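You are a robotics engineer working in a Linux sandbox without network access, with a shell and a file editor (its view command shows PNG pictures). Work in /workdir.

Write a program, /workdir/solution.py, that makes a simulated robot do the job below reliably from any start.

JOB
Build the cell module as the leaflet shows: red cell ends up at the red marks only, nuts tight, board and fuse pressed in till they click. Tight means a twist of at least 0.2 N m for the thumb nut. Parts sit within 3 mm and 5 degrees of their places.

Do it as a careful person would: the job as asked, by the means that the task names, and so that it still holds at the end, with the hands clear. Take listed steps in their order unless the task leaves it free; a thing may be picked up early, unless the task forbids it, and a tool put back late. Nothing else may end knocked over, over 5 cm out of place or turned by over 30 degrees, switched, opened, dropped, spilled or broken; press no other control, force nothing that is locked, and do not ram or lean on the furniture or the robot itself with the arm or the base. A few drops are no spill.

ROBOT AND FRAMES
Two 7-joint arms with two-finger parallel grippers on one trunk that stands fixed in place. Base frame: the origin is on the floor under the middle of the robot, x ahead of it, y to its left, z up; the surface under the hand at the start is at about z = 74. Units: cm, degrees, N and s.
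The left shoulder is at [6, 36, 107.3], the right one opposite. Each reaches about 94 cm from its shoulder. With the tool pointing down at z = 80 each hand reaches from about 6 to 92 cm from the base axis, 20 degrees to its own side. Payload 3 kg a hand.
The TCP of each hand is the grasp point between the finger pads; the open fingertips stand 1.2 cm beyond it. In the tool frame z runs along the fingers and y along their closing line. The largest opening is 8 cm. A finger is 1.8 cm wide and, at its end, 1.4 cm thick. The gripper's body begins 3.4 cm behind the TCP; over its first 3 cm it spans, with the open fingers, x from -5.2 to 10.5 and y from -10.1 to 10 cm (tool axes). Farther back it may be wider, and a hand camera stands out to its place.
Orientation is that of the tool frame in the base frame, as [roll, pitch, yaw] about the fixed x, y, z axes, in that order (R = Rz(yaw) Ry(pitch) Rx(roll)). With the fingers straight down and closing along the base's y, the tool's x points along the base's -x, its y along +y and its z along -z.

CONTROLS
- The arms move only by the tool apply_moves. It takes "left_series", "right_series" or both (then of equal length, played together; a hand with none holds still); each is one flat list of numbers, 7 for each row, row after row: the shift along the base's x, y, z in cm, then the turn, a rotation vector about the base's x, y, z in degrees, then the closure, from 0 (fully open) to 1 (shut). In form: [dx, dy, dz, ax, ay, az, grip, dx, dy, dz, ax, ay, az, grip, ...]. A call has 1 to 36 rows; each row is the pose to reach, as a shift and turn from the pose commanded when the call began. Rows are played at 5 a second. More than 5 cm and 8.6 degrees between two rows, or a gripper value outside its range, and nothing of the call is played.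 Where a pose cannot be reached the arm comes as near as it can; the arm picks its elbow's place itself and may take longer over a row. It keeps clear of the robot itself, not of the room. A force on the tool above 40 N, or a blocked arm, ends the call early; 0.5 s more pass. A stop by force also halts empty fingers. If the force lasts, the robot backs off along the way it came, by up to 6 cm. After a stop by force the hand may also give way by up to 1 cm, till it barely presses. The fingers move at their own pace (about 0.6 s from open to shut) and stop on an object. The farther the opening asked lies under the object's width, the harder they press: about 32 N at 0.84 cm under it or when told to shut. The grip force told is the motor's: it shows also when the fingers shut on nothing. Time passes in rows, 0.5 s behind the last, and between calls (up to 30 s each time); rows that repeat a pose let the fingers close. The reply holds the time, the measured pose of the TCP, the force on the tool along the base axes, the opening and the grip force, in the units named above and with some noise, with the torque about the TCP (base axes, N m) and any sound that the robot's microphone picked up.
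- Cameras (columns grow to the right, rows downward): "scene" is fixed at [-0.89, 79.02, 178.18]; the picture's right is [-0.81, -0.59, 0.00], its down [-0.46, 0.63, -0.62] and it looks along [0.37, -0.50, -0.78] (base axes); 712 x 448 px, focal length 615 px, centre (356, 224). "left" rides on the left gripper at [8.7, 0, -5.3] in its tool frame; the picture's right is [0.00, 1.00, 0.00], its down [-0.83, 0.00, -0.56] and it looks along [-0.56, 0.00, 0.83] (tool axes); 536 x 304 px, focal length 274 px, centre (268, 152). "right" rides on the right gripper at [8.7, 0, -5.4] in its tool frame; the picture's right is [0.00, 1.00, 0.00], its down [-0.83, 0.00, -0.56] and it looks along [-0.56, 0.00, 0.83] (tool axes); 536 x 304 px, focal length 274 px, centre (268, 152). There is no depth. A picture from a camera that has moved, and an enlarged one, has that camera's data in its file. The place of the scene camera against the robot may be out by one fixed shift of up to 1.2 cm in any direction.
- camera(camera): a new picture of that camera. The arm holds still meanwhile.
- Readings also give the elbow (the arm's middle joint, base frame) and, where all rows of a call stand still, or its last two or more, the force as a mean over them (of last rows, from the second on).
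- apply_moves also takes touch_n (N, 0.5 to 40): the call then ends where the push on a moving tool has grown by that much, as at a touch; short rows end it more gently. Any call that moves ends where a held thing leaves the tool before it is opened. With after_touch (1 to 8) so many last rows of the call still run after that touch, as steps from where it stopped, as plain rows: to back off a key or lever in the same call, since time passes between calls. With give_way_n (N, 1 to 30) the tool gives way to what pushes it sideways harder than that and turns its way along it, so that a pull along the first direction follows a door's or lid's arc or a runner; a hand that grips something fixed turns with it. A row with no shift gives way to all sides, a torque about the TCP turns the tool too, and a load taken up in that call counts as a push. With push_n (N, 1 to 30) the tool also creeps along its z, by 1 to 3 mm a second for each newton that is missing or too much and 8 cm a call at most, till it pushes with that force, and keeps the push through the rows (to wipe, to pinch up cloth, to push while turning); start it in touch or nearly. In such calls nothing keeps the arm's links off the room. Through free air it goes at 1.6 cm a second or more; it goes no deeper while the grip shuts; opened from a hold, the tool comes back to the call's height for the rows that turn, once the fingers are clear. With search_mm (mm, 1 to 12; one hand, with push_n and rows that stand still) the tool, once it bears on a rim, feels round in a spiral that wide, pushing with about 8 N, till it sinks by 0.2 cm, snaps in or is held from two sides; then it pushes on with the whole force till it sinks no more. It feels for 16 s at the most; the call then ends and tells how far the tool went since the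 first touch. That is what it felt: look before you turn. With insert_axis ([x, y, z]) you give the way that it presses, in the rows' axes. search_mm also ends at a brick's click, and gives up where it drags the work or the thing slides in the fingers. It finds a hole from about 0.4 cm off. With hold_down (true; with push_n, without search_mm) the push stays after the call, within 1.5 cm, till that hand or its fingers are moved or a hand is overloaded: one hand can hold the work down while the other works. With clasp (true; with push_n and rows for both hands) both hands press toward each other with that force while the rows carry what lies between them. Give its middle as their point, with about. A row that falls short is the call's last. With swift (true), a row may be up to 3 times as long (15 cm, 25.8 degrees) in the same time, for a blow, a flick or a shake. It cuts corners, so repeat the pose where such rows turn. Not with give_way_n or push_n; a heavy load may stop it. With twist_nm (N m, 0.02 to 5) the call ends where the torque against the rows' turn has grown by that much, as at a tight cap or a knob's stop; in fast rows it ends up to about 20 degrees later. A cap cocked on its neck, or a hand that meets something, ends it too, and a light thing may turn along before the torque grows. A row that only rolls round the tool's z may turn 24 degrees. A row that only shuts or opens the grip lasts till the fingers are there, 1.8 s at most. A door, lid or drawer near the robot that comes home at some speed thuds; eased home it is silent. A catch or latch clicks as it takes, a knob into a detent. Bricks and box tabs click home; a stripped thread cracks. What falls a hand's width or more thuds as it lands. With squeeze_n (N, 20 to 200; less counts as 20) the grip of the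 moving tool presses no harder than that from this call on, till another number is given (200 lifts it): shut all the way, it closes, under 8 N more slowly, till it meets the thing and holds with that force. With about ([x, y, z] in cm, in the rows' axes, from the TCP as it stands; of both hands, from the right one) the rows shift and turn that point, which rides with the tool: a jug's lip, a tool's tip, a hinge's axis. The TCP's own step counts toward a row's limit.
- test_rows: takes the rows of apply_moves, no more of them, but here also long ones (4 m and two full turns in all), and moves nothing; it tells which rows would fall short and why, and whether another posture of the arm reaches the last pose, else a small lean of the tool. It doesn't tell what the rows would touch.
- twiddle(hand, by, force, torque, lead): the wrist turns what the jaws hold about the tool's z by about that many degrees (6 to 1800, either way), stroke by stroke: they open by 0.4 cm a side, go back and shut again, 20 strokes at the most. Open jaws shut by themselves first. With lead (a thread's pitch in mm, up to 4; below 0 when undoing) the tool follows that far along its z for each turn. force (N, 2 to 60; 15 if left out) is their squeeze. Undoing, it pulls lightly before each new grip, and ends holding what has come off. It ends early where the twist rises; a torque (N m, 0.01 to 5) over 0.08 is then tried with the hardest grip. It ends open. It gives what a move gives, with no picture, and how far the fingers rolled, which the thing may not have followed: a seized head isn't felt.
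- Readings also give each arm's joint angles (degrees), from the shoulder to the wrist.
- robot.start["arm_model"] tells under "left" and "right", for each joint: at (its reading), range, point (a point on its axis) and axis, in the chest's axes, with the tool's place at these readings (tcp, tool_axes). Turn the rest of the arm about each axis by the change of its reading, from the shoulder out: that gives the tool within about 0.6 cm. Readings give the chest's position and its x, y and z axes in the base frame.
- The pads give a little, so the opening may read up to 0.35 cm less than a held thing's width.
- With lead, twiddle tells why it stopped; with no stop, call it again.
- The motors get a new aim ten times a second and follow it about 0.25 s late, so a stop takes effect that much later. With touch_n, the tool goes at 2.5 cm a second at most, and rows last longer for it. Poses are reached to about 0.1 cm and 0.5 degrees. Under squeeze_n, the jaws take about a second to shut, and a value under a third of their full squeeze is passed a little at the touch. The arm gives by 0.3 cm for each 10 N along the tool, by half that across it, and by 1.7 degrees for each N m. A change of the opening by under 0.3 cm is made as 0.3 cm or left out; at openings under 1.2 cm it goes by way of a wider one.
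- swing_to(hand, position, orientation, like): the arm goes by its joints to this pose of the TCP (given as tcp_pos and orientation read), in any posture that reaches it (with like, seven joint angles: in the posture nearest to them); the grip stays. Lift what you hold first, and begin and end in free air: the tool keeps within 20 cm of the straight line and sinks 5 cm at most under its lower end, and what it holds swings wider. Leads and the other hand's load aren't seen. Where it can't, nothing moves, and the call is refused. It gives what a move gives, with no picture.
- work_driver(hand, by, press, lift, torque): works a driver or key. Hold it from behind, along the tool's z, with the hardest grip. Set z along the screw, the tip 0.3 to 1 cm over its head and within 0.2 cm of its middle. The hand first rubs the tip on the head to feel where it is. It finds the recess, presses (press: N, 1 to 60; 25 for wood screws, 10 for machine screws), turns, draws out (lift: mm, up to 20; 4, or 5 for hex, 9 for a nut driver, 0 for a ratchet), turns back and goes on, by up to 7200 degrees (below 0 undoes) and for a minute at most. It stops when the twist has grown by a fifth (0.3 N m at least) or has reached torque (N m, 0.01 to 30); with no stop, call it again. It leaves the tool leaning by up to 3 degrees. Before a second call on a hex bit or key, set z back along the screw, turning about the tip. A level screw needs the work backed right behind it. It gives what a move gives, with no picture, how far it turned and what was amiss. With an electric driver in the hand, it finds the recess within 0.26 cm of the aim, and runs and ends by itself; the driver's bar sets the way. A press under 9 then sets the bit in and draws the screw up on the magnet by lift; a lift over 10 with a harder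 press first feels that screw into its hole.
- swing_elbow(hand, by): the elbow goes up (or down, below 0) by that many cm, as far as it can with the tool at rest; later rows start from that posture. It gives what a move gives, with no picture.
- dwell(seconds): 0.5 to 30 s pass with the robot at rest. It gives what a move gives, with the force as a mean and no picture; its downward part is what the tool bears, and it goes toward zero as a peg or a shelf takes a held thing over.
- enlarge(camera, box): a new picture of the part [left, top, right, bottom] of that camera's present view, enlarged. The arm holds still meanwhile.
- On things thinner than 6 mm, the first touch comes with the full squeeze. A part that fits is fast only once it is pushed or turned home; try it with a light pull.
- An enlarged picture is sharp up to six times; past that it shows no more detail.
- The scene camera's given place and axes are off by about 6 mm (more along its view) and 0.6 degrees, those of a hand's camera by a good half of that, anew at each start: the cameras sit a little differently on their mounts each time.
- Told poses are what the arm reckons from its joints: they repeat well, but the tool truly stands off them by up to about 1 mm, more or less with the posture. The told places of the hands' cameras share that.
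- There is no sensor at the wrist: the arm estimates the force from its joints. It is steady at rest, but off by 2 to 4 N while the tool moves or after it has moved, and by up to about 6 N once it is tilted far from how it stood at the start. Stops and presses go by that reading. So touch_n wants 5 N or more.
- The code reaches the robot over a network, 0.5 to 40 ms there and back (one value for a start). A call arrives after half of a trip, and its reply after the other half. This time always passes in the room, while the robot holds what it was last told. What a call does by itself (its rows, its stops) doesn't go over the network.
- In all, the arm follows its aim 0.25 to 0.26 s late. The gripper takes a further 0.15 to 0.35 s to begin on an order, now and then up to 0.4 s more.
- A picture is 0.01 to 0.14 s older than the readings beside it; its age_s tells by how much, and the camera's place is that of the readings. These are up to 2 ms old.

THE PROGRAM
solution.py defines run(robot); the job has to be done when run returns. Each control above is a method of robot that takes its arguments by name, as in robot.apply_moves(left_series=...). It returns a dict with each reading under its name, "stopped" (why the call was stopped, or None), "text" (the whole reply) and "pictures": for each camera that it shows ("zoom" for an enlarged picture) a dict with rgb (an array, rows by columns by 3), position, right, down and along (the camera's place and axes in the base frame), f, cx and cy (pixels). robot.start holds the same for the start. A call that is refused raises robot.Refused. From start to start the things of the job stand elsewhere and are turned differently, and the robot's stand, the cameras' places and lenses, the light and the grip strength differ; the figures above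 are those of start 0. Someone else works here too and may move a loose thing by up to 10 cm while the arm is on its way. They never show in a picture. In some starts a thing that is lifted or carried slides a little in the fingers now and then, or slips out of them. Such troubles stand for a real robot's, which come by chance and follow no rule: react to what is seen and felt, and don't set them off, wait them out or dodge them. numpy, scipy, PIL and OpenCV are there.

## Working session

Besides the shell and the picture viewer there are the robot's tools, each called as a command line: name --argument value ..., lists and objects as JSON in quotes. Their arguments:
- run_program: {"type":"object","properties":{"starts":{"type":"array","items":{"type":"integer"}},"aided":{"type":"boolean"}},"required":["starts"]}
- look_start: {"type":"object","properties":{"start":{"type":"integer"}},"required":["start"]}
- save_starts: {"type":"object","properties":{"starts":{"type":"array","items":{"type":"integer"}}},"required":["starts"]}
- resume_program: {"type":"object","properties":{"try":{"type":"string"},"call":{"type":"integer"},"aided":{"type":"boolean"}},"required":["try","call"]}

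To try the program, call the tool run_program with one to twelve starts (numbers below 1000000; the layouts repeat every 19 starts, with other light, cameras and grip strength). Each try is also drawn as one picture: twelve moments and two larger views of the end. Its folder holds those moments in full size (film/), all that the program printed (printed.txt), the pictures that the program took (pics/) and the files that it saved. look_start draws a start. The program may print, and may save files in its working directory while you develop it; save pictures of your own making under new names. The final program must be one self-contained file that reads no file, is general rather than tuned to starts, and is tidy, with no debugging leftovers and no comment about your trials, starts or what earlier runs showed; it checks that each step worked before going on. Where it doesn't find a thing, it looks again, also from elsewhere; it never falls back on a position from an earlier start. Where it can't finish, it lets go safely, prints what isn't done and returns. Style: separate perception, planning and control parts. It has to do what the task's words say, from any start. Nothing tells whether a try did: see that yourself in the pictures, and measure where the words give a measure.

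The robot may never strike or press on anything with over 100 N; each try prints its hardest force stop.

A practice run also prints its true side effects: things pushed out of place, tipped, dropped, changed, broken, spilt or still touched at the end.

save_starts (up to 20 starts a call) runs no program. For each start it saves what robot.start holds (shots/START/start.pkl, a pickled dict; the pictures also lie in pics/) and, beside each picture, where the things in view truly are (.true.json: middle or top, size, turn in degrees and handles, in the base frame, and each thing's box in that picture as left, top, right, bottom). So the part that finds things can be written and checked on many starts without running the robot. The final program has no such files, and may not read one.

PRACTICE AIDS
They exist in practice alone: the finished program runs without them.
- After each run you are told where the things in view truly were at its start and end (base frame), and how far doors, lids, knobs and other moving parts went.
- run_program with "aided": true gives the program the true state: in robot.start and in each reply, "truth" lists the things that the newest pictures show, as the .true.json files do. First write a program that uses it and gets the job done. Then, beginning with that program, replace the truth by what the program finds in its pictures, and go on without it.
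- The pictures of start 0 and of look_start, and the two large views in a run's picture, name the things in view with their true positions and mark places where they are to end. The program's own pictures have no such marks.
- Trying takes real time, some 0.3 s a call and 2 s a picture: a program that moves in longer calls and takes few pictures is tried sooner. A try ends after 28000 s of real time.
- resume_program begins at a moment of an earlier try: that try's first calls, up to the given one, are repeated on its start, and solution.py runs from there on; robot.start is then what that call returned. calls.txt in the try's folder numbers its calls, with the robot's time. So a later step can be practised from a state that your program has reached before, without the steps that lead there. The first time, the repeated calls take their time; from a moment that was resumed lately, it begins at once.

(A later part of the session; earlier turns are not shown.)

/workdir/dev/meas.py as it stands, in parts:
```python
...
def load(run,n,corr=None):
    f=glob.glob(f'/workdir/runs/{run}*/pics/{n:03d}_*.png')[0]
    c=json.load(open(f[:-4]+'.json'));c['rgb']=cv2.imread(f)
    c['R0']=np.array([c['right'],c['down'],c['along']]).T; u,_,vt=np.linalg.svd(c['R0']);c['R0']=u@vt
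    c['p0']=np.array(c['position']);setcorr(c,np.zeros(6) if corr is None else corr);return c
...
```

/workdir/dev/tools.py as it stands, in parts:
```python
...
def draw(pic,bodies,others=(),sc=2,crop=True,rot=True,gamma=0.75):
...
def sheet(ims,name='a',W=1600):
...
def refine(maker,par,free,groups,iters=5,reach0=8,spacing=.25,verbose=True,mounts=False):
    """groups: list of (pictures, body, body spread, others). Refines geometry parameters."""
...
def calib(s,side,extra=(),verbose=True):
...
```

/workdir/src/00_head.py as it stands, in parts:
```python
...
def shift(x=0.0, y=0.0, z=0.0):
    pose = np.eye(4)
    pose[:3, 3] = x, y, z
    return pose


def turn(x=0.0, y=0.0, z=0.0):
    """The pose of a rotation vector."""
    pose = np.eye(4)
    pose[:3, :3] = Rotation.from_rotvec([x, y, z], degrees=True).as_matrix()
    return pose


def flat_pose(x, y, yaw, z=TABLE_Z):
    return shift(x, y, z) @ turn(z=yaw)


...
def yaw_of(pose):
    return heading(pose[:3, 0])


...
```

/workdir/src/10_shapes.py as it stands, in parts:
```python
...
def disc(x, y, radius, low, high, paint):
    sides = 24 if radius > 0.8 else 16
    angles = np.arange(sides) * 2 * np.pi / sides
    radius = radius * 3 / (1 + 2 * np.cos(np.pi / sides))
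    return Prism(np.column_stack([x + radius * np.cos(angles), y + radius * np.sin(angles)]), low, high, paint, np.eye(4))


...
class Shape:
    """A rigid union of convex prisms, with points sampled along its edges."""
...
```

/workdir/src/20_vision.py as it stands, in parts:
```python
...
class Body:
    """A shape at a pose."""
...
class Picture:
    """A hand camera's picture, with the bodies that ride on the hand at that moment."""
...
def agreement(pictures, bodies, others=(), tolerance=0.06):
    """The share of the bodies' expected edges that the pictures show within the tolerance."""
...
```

View /workdir/v/a.png

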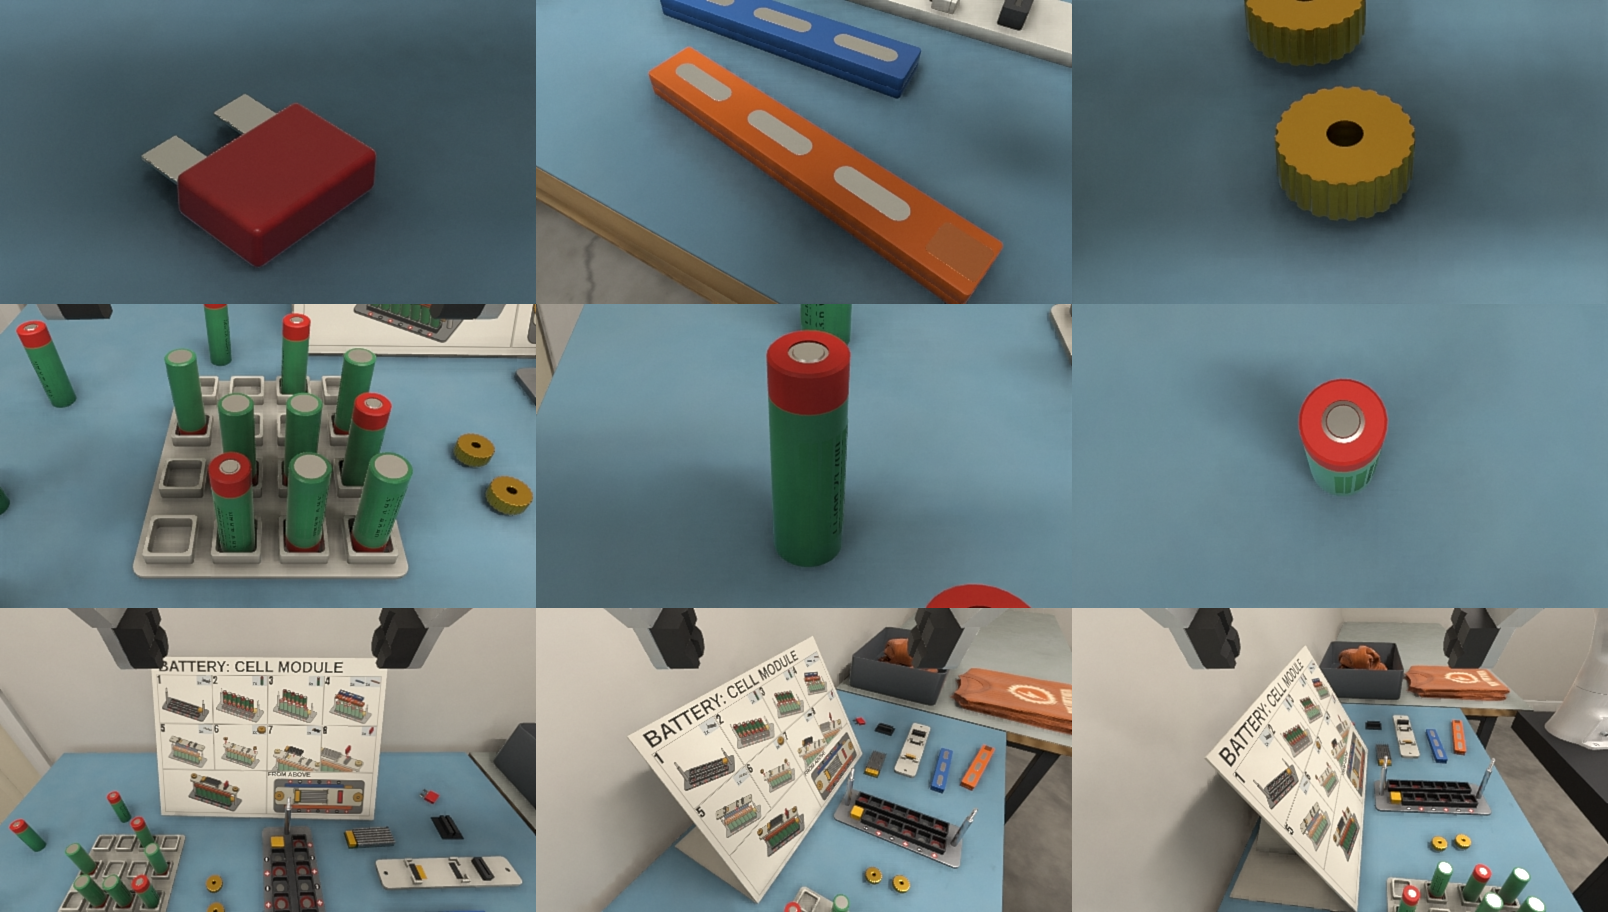

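```bash
cd /workdir; grep -n -i -B1 -A1 "block\|stop" runs/008_start13/calls.txt | head; cat > dev/m3.py <<'E'
exec(open('/workdir/dev/tools.py').read())
import inspect
log=pickle.load(open('/workdir/runs/008_start13/log.pkl','rb'))
M={s:calib(13,s)[0] for s in('left','right')}
G=lambda t:[Picture(c,M[s]) for tt,s,c in log if tt==t]
for t in 'fuse stand board bar short long'.split(): print(t,[p.told[:3,3].round(0) for p in G(t)])
def fuse(w=1.46,h=2.1,t=.9,bi=.42,bo=1.22,bl=1.28):
    return [box(-w,w,-t/2,t/2,0,h,'red',.1),box(bi,bo,-.04,.04,-bl,0,'silver'),box(-bo,-bi,-.04,.04,-bl,0,'silver')]
def stand(L=2.5,W=2.0,t=.3,rl=1.9,ri=.15,ro=.75,h=1.55):
    return [box(-L,L,-W,W,0,t,'black'),box(-rl,rl,ri,ro,t,h,'black'),box(-rl,rl,-ro,-ri,t,h,'black')]
def board(L=4.2,W=1.7,t=.16,x0=-4.05,x1=-2.85,cw=1.45,ch=1.0,f0=-2.5,f1=4.1,fw=1.68,fh=1.35):
    return [box(-L,L,-W,W,0,t,'board'),box(x0,x1,-cw,cw,t,ch,'yellow',.08),box(f0,f1,-fw,fw,t,fh,'fins')]
def bar(L=11.35,W=2.4,t=.8,cr=.8,hx=10.25,hr=.36,p0=-5.92,p1=-4.94,p2=.96,p3=1.94,pw=1.38,ph=1.1,y1=-3.8,yw=1.2,fx=5.65,fa=.65,fb=1.75,fh=2.1,sa=.16,sb=1.33,bx=-2.0,ci=4.25,cy=1.76,ct=.25,ch=1.7):
    P=[box(-L,L,-W,W,0,t,'white',cr),disc(hx,0,hr,t,t+FILM,'hole'),disc(-hx,0,hr,t,t+FILM,'hole'),box(p0,p1,-pw,pw,t,ph,'black'),box(p2,p3,-pw,pw,t,ph,'black'),box(p1,y1,-yw,yw,t,t+FILM,'yellow'),
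       box(fx-fa,fx+fa,-fb,fb,t,fh,'black',.15),box(fx-sa,fx+sa,-sb,sb,fh,fh+FILM,'hole')]
    for a in(-1,1):
        for b in(-1,1):
            P+=[box(*sorted([bx+a*ci,bx+a*(ci+ct)]),*sorted([b*.8,b*(cy+ct)]),t,ch,'white'),box(*sorted([bx+a*(ci-1.05),bx+a*ci]),*sorted([b*cy,b*(cy+ct)]),t,ch,'white')]
    return P
def short(L=7.55,W=1.35,h=1.4,pl=1.7,pw=.5,pp=4.96):
    return [box(-L,L,-W,W,0,h,'blue',.1)]+[box(k*pp-pl,k*pp+pl,-pw,pw,h,h+FILM,'silver',pw*.98) for k in(-1,0,1)]
def long(L=8.8,W=1.35,h=1.4,pl=1.7,pw=.5,pp=4.96,x0=1.24):
    return [box(-L,L,-W,W,0,h,'orange',.1)]+[box(x0+k*pp-pl,x0+k*pp+pl,-pw,pw,h,h+FILM,'silver',pw*.98) for k in(-1,0,1)]
def nut(r=1.35,h=1.2,hr=.36): return [disc(0,0,r,0,h,'yellow'),disc(0,0,hr,h,h+FILM,'hole')]
def cell(r=1.05,rr=1.05,h=6.9,b=5.6,br=.5,bh=6.95,foot=.05): return [disc(0,0,r,foot,b,'green'),disc(0,0,rr,b,h,'red'),disc(0,0,br,h,bh,'silver')]
def tray(L=9.8,W=8.1,t=.4,cr=.6): return [box(-L,L,-W,W,0,t,'tray',cr)]+[box(5*i-7.5-1.45,5*i-7.5+1.45,4*j-6-1.45,4*j-6+1.45,t,1.5,'unknown') for i in range(4) for j in range(4)]
def leaf(W=20.7,H=30,lean=30,z0=0): return [box(0,.3,-W,W,0,H,'white',pose=shift(z=z0)@turn(y=lean))]
flat=[.5,.5,.02,.01,.01,3]
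jobs={'fuse':(fuse,flat_pose(72.7,-33.6,-57,74.45)@turn(x=90)@shift(z=-1),[.5,.02,.5,.01,3,.01],'w h t bi bo bl'),
'stand':(stand,flat_pose(65.2,-33.9,0),flat,'L W t rl ri ro h'),'board':(board,flat_pose(62.9,-18.2,-88),flat,'L W x0 x1 cw ch f0 f1 fw fh'),
'bar':(bar,flat_pose(56.5,-29.3,-90),flat,'L W t cr hx hr p0 p1 p2 p3 pw ph y1 yw fx fa fb fh sa sb bx ci cy ct ch'),'short':(short,flat_pose(48.2,-24.2,-89),flat,'L W h pl pw pp'),'long':(long,flat_pose(40.9,-29.5,79),flat,'L W h pl pw pp x0'),
'nut':(nut,flat_pose(50.1,7.9,0),flat,'r h hr'),'cell':(cell,flat_pose(49.2,42.8,0),flat,'r rr h b br bh foot'),'tray':(tray,flat_pose(53.6,23.9,0),flat,'L W t cr'),'leaf':(leaf,flat_pose(67.7,0,0),flat,'W H lean')}
ims=[]
for t,(mk,pose,sp,free) in jobs.items():
    par={k:v.default for k,v in inspect.signature(mk).parameters.items()};pics=G(t)
    best=None
    for a in ((0,180) if t=='fuse' else (0,)):
        B=Body(Shape(mk(**par),.25 if t in('leaf','bar','tray') else .1),shift(*pose[:3,3])@turn(z=a)@shift(*-pose[:3,3])@pose if a else pose)
        if a: B.pose=flat_pose(72.7,-33.6,-57+a,74.45)@turn(x=90)@shift(z=-1)
        sc=fit(pics,{B:sp},reach=1.0,rounds=8)
        if best is None or sc>best[0]: best=(sc,B)
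    B=best[1];print(t,round(best[0],2),end=' ')
    refine(mk,par,free.split(),[(pics,B,sp,[])],iters=7,reach0=10 if t!='leaf' else 25,spacing=.25 if t in('leaf','bar','tray') else .1)
    print('   ',B.position,yaw_of(B.pose),agreement(pics,[B]))
    if t in('fuse','stand','board','bar','leaf','cell'): ims+=[draw(p,[B],sc=1) for p in pics[1:3]]
sheet(ims)
E
python3 dev/m3.py
```

```text
13 left 0.85 [-0.002  0.082  0.195] 0.37 [ 0.074 -0.369 -0.236  0.153  0.073  0.038]
13 right 0.87 [ 0.112 -0.015 -0.052] 0.45 [-0.11  -0.398 -0.229 -0.198  0.033  0.126]
fuse [array([ 70., -34.,  95.]), array([ 57., -34.,  88.]), array([ 65., -44.,  91.]), array([ 66., -25.,  92.])]
stand [array([ 62., -34.,  96.]), array([ 50., -34.,  89.]), array([ 58., -47.,  90.]), array([ 58., -25.,  92.])]
board [array([ 60., -18.,  96.]), array([ 47., -18.,  89.]), array([ 58., -32.,  90.]), array([ 53., -12.,  92.])]
bar [array([ 53., -29.,  96.]), array([ 41., -29.,  89.]), array([ 55., -41.,  93.]), array([ 51., -19.,  93.])]
short [array([ 45., -24.,  96.]), array([ 32., -24.,  89.]), array([ 46., -36.,  93.]), array([ 43., -14.,  93.])]
long [array([ 38., -30.,  96.]), array([ 30., -36.,  91.]), array([ 39., -41.,  93.]), array([ 35., -19.,  93.])]
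fuse 0.38 {'w': 1.413, 'h': 1.911, 't': 0.865, 'bi': 0.46, 'bo': 1.241, 'bl': 1.164} med err 0.54
    [ 73.221 -33.615  74.347] -45.87940205298432 0.9103781730271112
stand 0.67 {'L': 2.488, 'W': 1.971, 't': 0.348, 'rl': 1.97, 'ri': 0.209, 'ro': 0.881, 'h': 1.557} med err 0.51
    [ 65.12  -33.928  73.878] 0.05645809073778931 0.7894939141575913
board 0.6 {'L': 4.156, 'W': 1.571, 't': 0.16, 'x0': -3.984, 'x1': -2.86, 'cw': 1.488, 'ch': 1.078, 'f0': -2.573, 'f1': 4.095, 'fw': 1.566, 'fh': 1.297} med err 0.39
    [ 62.52  -18.285  73.915] -85.7565512216088 0.7734705125849715
bar 0.81 {'L': 11.275, 'W': 2.401, 't': 0.852, 'cr': 0.775, 'hx': 10.178, 'hr': 0.343, 'p0': -5.896, 'p1': -4.946, 'p2': 0.916, 'p3': 1.898, 'pw': 1.401, 'ph': 1.079, 'y1': -3.833, 'yw': 1.17, 'fx': 5.619, 'fa': 0.67, 'fb': 1.782, 'fh': 1.996, 'sa': 0.157, 'sb': 1.337, 'bx': -2.0, 'ci': 4.26, 'cy': 1.747, 'ct': 0.308, 'ch': 1.628} med err 0.3
    [ 56.058 -29.356  73.926] -88.16362285647381 0.9385851712810885
short 0.76 {'L': 7.514, 'W': 1.345, 'h': 1.332, 'pl': 1.757, 'pw': 0.518, 'pp': 4.956} med err 0.31
    [ 48.277 -24.137  73.977] -88.76155241186343 0.8660414695001291
long 0.8 {'L': 8.78, 'W': 1.341, 'h': 1.277, 'pl': 1.769, 'pw': 0.529, 'pp': 4.962, 'x0': 1.222} med err 0.36
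    [ 41.003 -29.517  74.005] 79.12296772214023 0.8868677565430961
nut 0.39 {'r': 1.277, 'h': 1.349, 'hr': 0.326} med err 0.62
    [49.515  8.126 74.039] 5.360850617384527 0.7638057218895542
cell 0.58 {'r': 1.049, 'rr': 1.05, 'h': 6.931, 'b': 5.791, 'br': 0.5, 'bh': 6.962, 'foot': 0.02} med err 0.28
    [49.172 42.928 74.14 ] 2.5655875853711643 0.9794696321642429
tray 0.53 {'L': 9.735, 'W': 8.233, 't': 0.423, 'cr': 0.79} med err 0.13
    [53.626 24.036 73.99 ] -0.0273979842766491 0.7255978047824384
leaf 0.29 {'W': 21.14, 'H': 27.863, 'lean': 29.129, 'z0': 0.0} med err 0.27
    [67.063  0.651 74.322] -1.5898923487893828 0.3758088601294176
```

View /workdir/v/a.png

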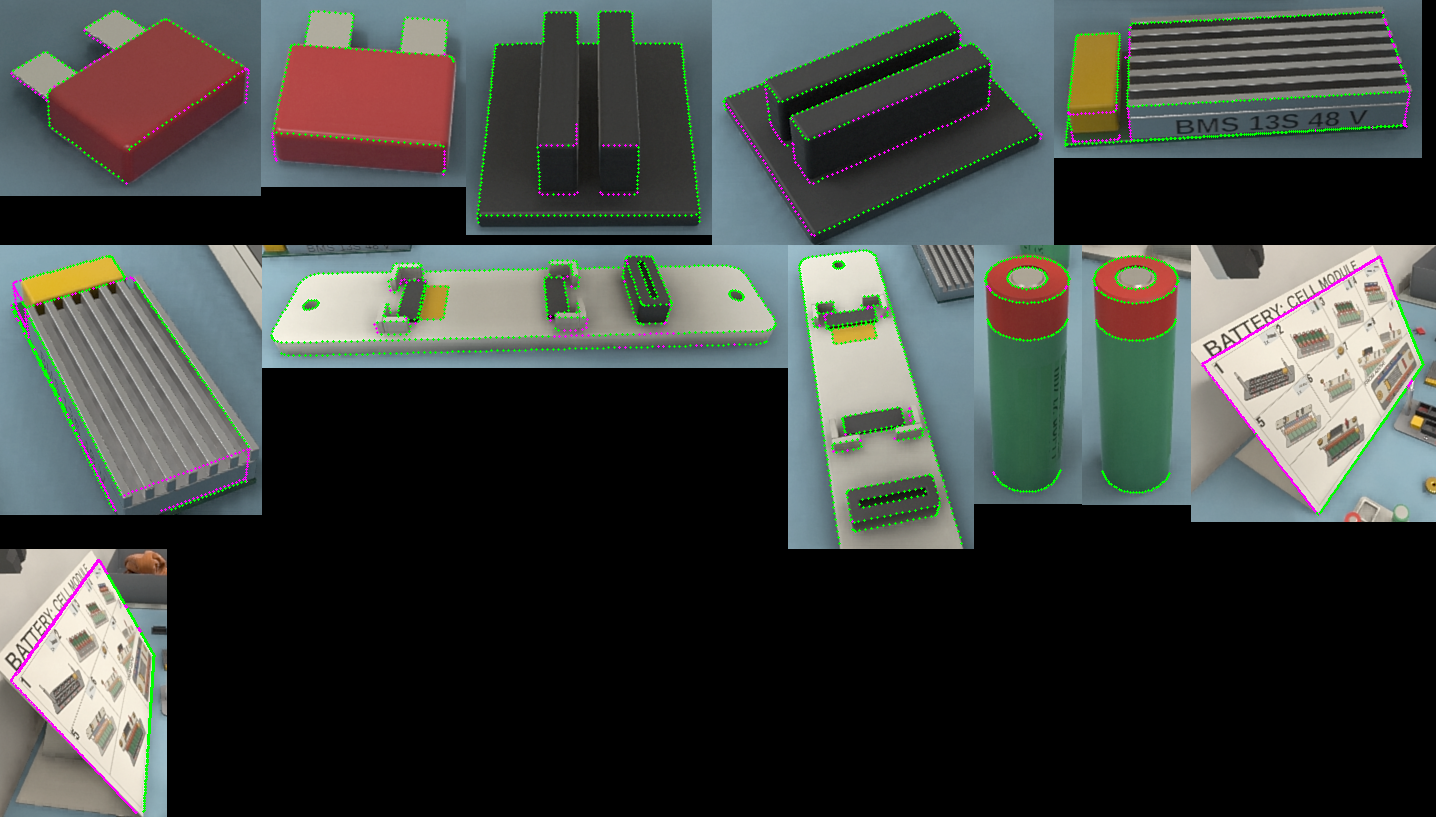

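```bash
cd /workdir; ls; wc -l src/* dev/*.py; cat src/00_head.py src/10_shapes.py src/12_parts.py
```

```text
dev
pics
runs
shots
solution.py
src
start0
v
   86 src/00_head.py
  103 src/10_shapes.py
   32 src/12_parts.py
  219 src/20_vision.py
   25 dev/lib0.py
    6 dev/m2.py
   46 dev/m3.py
   33 dev/m_base.py
   29 dev/meas.py
   14 dev/mont.py
   77 dev/tools.py
  670 total
"""Builds the battery cell module that the leaflet shows.

The file has five parts: geometry, part models, perception, planning and control, and the job.
Lengths are in cm, angles in degrees and forces in N. A pose is a 4 x 4 matrix in the base frame.
"""
import itertools
from collections import namedtuple

import cv2
import numpy as np
from scipy.spatial.transform import Rotation

# ======================================================================================
# Geometry
# ======================================================================================

TABLE_Z = 74.0
UP = np.array([0.0, 0.0, 1.0])


def shift(x=0.0, y=0.0, z=0.0):
    pose = np.eye(4)
    pose[:3, 3] = x, y, z
    return pose


def turn(x=0.0, y=0.0, z=0.0):
    """The pose of a rotation vector."""
    pose = np.eye(4)
    pose[:3, :3] = Rotation.from_rotvec([x, y, z], degrees=True).as_matrix()
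    return pose


def flat_pose(x, y, yaw, z=TABLE_Z):
    return shift(x, y, z) @ turn(z=yaw)


def inverse(pose):
    result = np.eye(4)
    result[:3, :3] = pose[:3, :3].T
    result[:3, 3] = -pose[:3, :3].T @ pose[:3, 3]
    return result


def apply(pose, points):
    return np.asarray(points, float) @ pose[:3, :3].T + pose[:3, 3]


def rotation_between(start, end):
    """The rotation vector, in base axes, that takes one pose's axes to another's."""
    return Rotation.from_matrix(end[:3, :3] @ start[:3, :3].T).as_rotvec(degrees=True)


def heading(vector):
    return float(np.degrees(np.arctan2(vector[1], vector[0])))


def yaw_of(pose):
    return heading(pose[:3, 0])


def tilt_of(pose):
    return float(np.degrees(np.arccos(np.clip(pose[2, 2], -1, 1))))


def wrap(angle):
    return (angle + 180.0) % 360.0 - 180.0


def length(vector):
    return float(np.linalg.norm(vector))


def unit(vectors):
    return vectors / np.maximum(np.linalg.norm(vectors, axis=-1, keepdims=True), 1e-9)


def raised(pose, height):
    return shift(z=height) @ pose


def tool_pose(point, yaw=0.0, lean=0.0):
    """A pose of the TCP. At yaw 0 the hand camera is on the robot's side of the fingers;
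    a positive lean lifts the camera, so that it looks down more steeply."""
    return shift(*point) @ turn(z=yaw) @ turn(y=lean) @ turn(y=180)


# ======================================================================================
# Part models
# ======================================================================================

PAINTS = {
    "table": (90, 135, 160), "plate": (120, 120, 122), "black": (58, 58, 60), "hole": (35, 40, 45),
    "red": (180, 42, 42), "green": (50, 130, 70), "silver": (175, 175, 175), "yellow": (215, 165, 35),
    "white": (190, 190, 180), "orange": (210, 105, 48), "blue": (42, 78, 150), "tray": (150, 150, 145),
    "fins": (95, 95, 98), "board": (25, 75, 45), "unknown": (0, 0, 0),
}
PAINT_INDEX = {name: index for index, name in enumerate(PAINTS)}
PAINT_RGB = np.array(list(PAINTS.values()), float)
FILM = 0.004

Prism = namedtuple("Prism", "outline low high paint pose sharp", defaults=[True])


def box(x0, x1, y0, y1, low, high, paint, corner=0.0, pose=None):
    """A block; its upright edges may be rounded."""
    corners = [(x1, y1), (x0, y1), (x0, y0), (x1, y0)]
    outline = corners
    if corner:
        outline = []
        for quarter, (x, y) in enumerate(corners):
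            angles = np.radians(90 * quarter + np.linspace(0, 90, 4))
            middle = np.array([x, y]) - corner * np.sign([np.cos(angles[1]), np.sin(angles[1])])
            outline += list(middle + corner * np.column_stack([np.cos(angles), np.sin(angles)]))
    return Prism(np.array(outline, float), low, high, paint, np.eye(4) if pose is None else pose)


def disc(x, y, radius, low, high, paint):
    sides = 24 if radius > 0.8 else 16
    angles = np.arange(sides) * 2 * np.pi / sides
    radius = radius * 3 / (1 + 2 * np.cos(np.pi / sides))
    return Prism(np.column_stack([x + radius * np.cos(angles), y + radius * np.sin(angles)]), low, high, paint, np.eye(4))


def blunt(*prisms):
    """Prisms that hide what lies behind them, but whose own edges are too faint to fit to."""
    return [prism._replace(sharp=False) for prism in prisms]


class Shape:
    """A rigid union of convex prisms, with points sampled along its edges."""

    def __init__(self, prisms, spacing=0.25):
        self.paint = np.array([PAINT_INDEX[prism.paint] for prism in prisms])
        most = max(len(prism.outline) for prism in prisms) + 2
        self.normals = np.zeros((len(prisms), most, 3))
        self.offsets = np.ones((len(prisms), most))
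        corners, edges = [], []
        for index, prism in enumerate(prisms):
            count = len(prism.outline)
            low, high = (apply(prism.pose, np.column_stack([prism.outline, np.full(count, z)]))
                         for z in (prism.low, prism.high))
            up = prism.pose[:3, 2]
            sides = unit(np.cross(np.roll(low, -1, 0) - low, up))
            self.normals[index, :count + 2] = np.vstack([sides, up, -up])
            self.offsets[index, :count + 2] = np.append((sides * low).sum(1), [up @ high[0], -up @ low[0]])
            corners.append(np.vstack([low, high]))
            for i in range(count if prism.sharp and prism.paint != "unknown" else 0):
                j = (i + 1) % count
                edges.append((high[i], high[j], up, sides[i], False))
                if prism.high - prism.low > 0.05:
                    edges.append((low[i], low[j], -up, sides[i], False))
                    edges.append((low[i], high[i], sides[i - 1], sides[i], True))
        self.corners = np.vstack(corners)
        self.centres = np.array([(c.min(0) + c.max(0)) / 2 for c in corners])
        self.radii = np.array([np.linalg.norm(c - m, axis=1).max() for c, m in zip(corners, self.centres)])
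        self.edges = edges
        samples = []
        for start, end, first, second, upright in edges:
            count = max(1, round(length(end - start) / spacing))
            along = unit(end - start)
            samples += [(start + (end - start) * (k + 0.5) / count, along, first, second, upright) for k in range(count)]
        if samples:
            self.points, self.tangents, self.face_a, self.face_b, self.upright = map(np.array, zip(*samples))

    def cast(self, origin, rays):
        """For unit rays from one origin: distance to the first hit, its paint and its normal."""
        depth, paint, normal = np.full(len(rays), np.inf), np.zeros(len(rays), int), np.zeros((len(rays), 3))
        towards = self.centres - origin
        along = rays @ towards.T
        ray, prism = np.nonzero((towards ** 2).sum(1) - along ** 2 < self.radii ** 2)
        if not len(ray):
            return depth, paint, normal
        slope = np.einsum("pkj,pj->pk", self.normals[prism], rays[ray])
        reach = (self.offsets - self.normals @ origin)[prism] / np.where(np.abs(slope) < 1e-9, 1e-9, slope)
        entries = np.where(slope <= -1e-9, reach, -np.inf)
        enter, leave = entries.max(1), np.where(slope > -1e-9, reach, np.inf).min(1)
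        hits = np.nonzero((enter < leave) & (enter > 0))[0]
        hits = hits[np.argsort(-enter[hits])]
        depth[ray[hits]] = enter[hits]
        paint[ray[hits]] = self.paint[prism[hits]]
        normal[ray[hits]] = self.normals[prism[hits], entries[hits].argmax(1)]
        return depth, paint, normal

    def clearance(self, points):
        """A lower bound of each point's distance from the shape; negative inside it."""
        return (np.einsum("mkj,nj->nmk", self.normals, points) - np.where(
            self.normals.any(2), self.offsets, np.inf)).max(2).min(1)


PITCH, ROW_Y, POCKET_FLOOR, POCKET_RIM = 2.48, 1.955, 0.6, 2.0
STUD_X, SHOULDER_Z, STUD_TOP = 10.25, 8.6, 10.8
CELL_LENGTH, CELL_RADIUS = 7.0, 1.05

Pocket = namedtuple("Pocket", "x y red_up")
POCKETS = [Pocket((place - 3) * PITCH, y, place % 2 == 0) for y, count in ((-ROW_Y, 7), (ROW_Y, 6)) for place in range(count)]


def base_shape():
    """The base: x runs toward the end with the yellow key, and the key is on the short row's side."""
    prisms = [box(-11.61, 11.61, -4.64, 4.64, 0.0, POCKET_FLOOR, "plate", corner=1.0),
              box(6.44, 8.48, 0.935, 2.975, POCKET_FLOOR, 2.0, "yellow", corner=0.12)]
    inner, outer = 1.14, 1.36
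    for pocket in POCKETS:
        x, y = pocket.x, pocket.y
        prisms += [disc(x, y, 0.62, 0.66, 0.67, "silver"),
                   disc(x, np.sign(y) * 3.95, 0.49, POCKET_FLOOR, POCKET_FLOOR + FILM, "red" if pocket.red_up else "black")]
        prisms += blunt(box(x + inner, x + outer, y - inner, y + inner, POCKET_FLOOR, POCKET_RIM, "unknown"))
        if pocket.red_up:
            prisms += blunt(disc(x, y, 1.03, 0.64, 0.65, "red"))
    for y, last in ((-ROW_Y, 3 * PITCH), (ROW_Y, 2 * PITCH)):
        first = -3 * PITCH
        prisms += [box(first - outer, last + outer, y - outer, y - inner, POCKET_FLOOR, POCKET_RIM, "unknown"),
                   box(first - outer, last + outer, y + inner, y + outer, POCKET_FLOOR, POCKET_RIM, "unknown"),
                   box(first - outer, first - inner, y - inner, y + inner, POCKET_FLOOR, POCKET_RIM, "unknown")]
    for x in (-STUD_X, STUD_X):
        prisms += [disc(x, 0, 0.53, POCKET_FLOOR, SHOULDER_Z, "unknown"), disc(x, 0, 0.32, SHOULDER_Z, STUD_TOP, "unknown")]
    return Shape(prisms)


BASE = base_shape()
```

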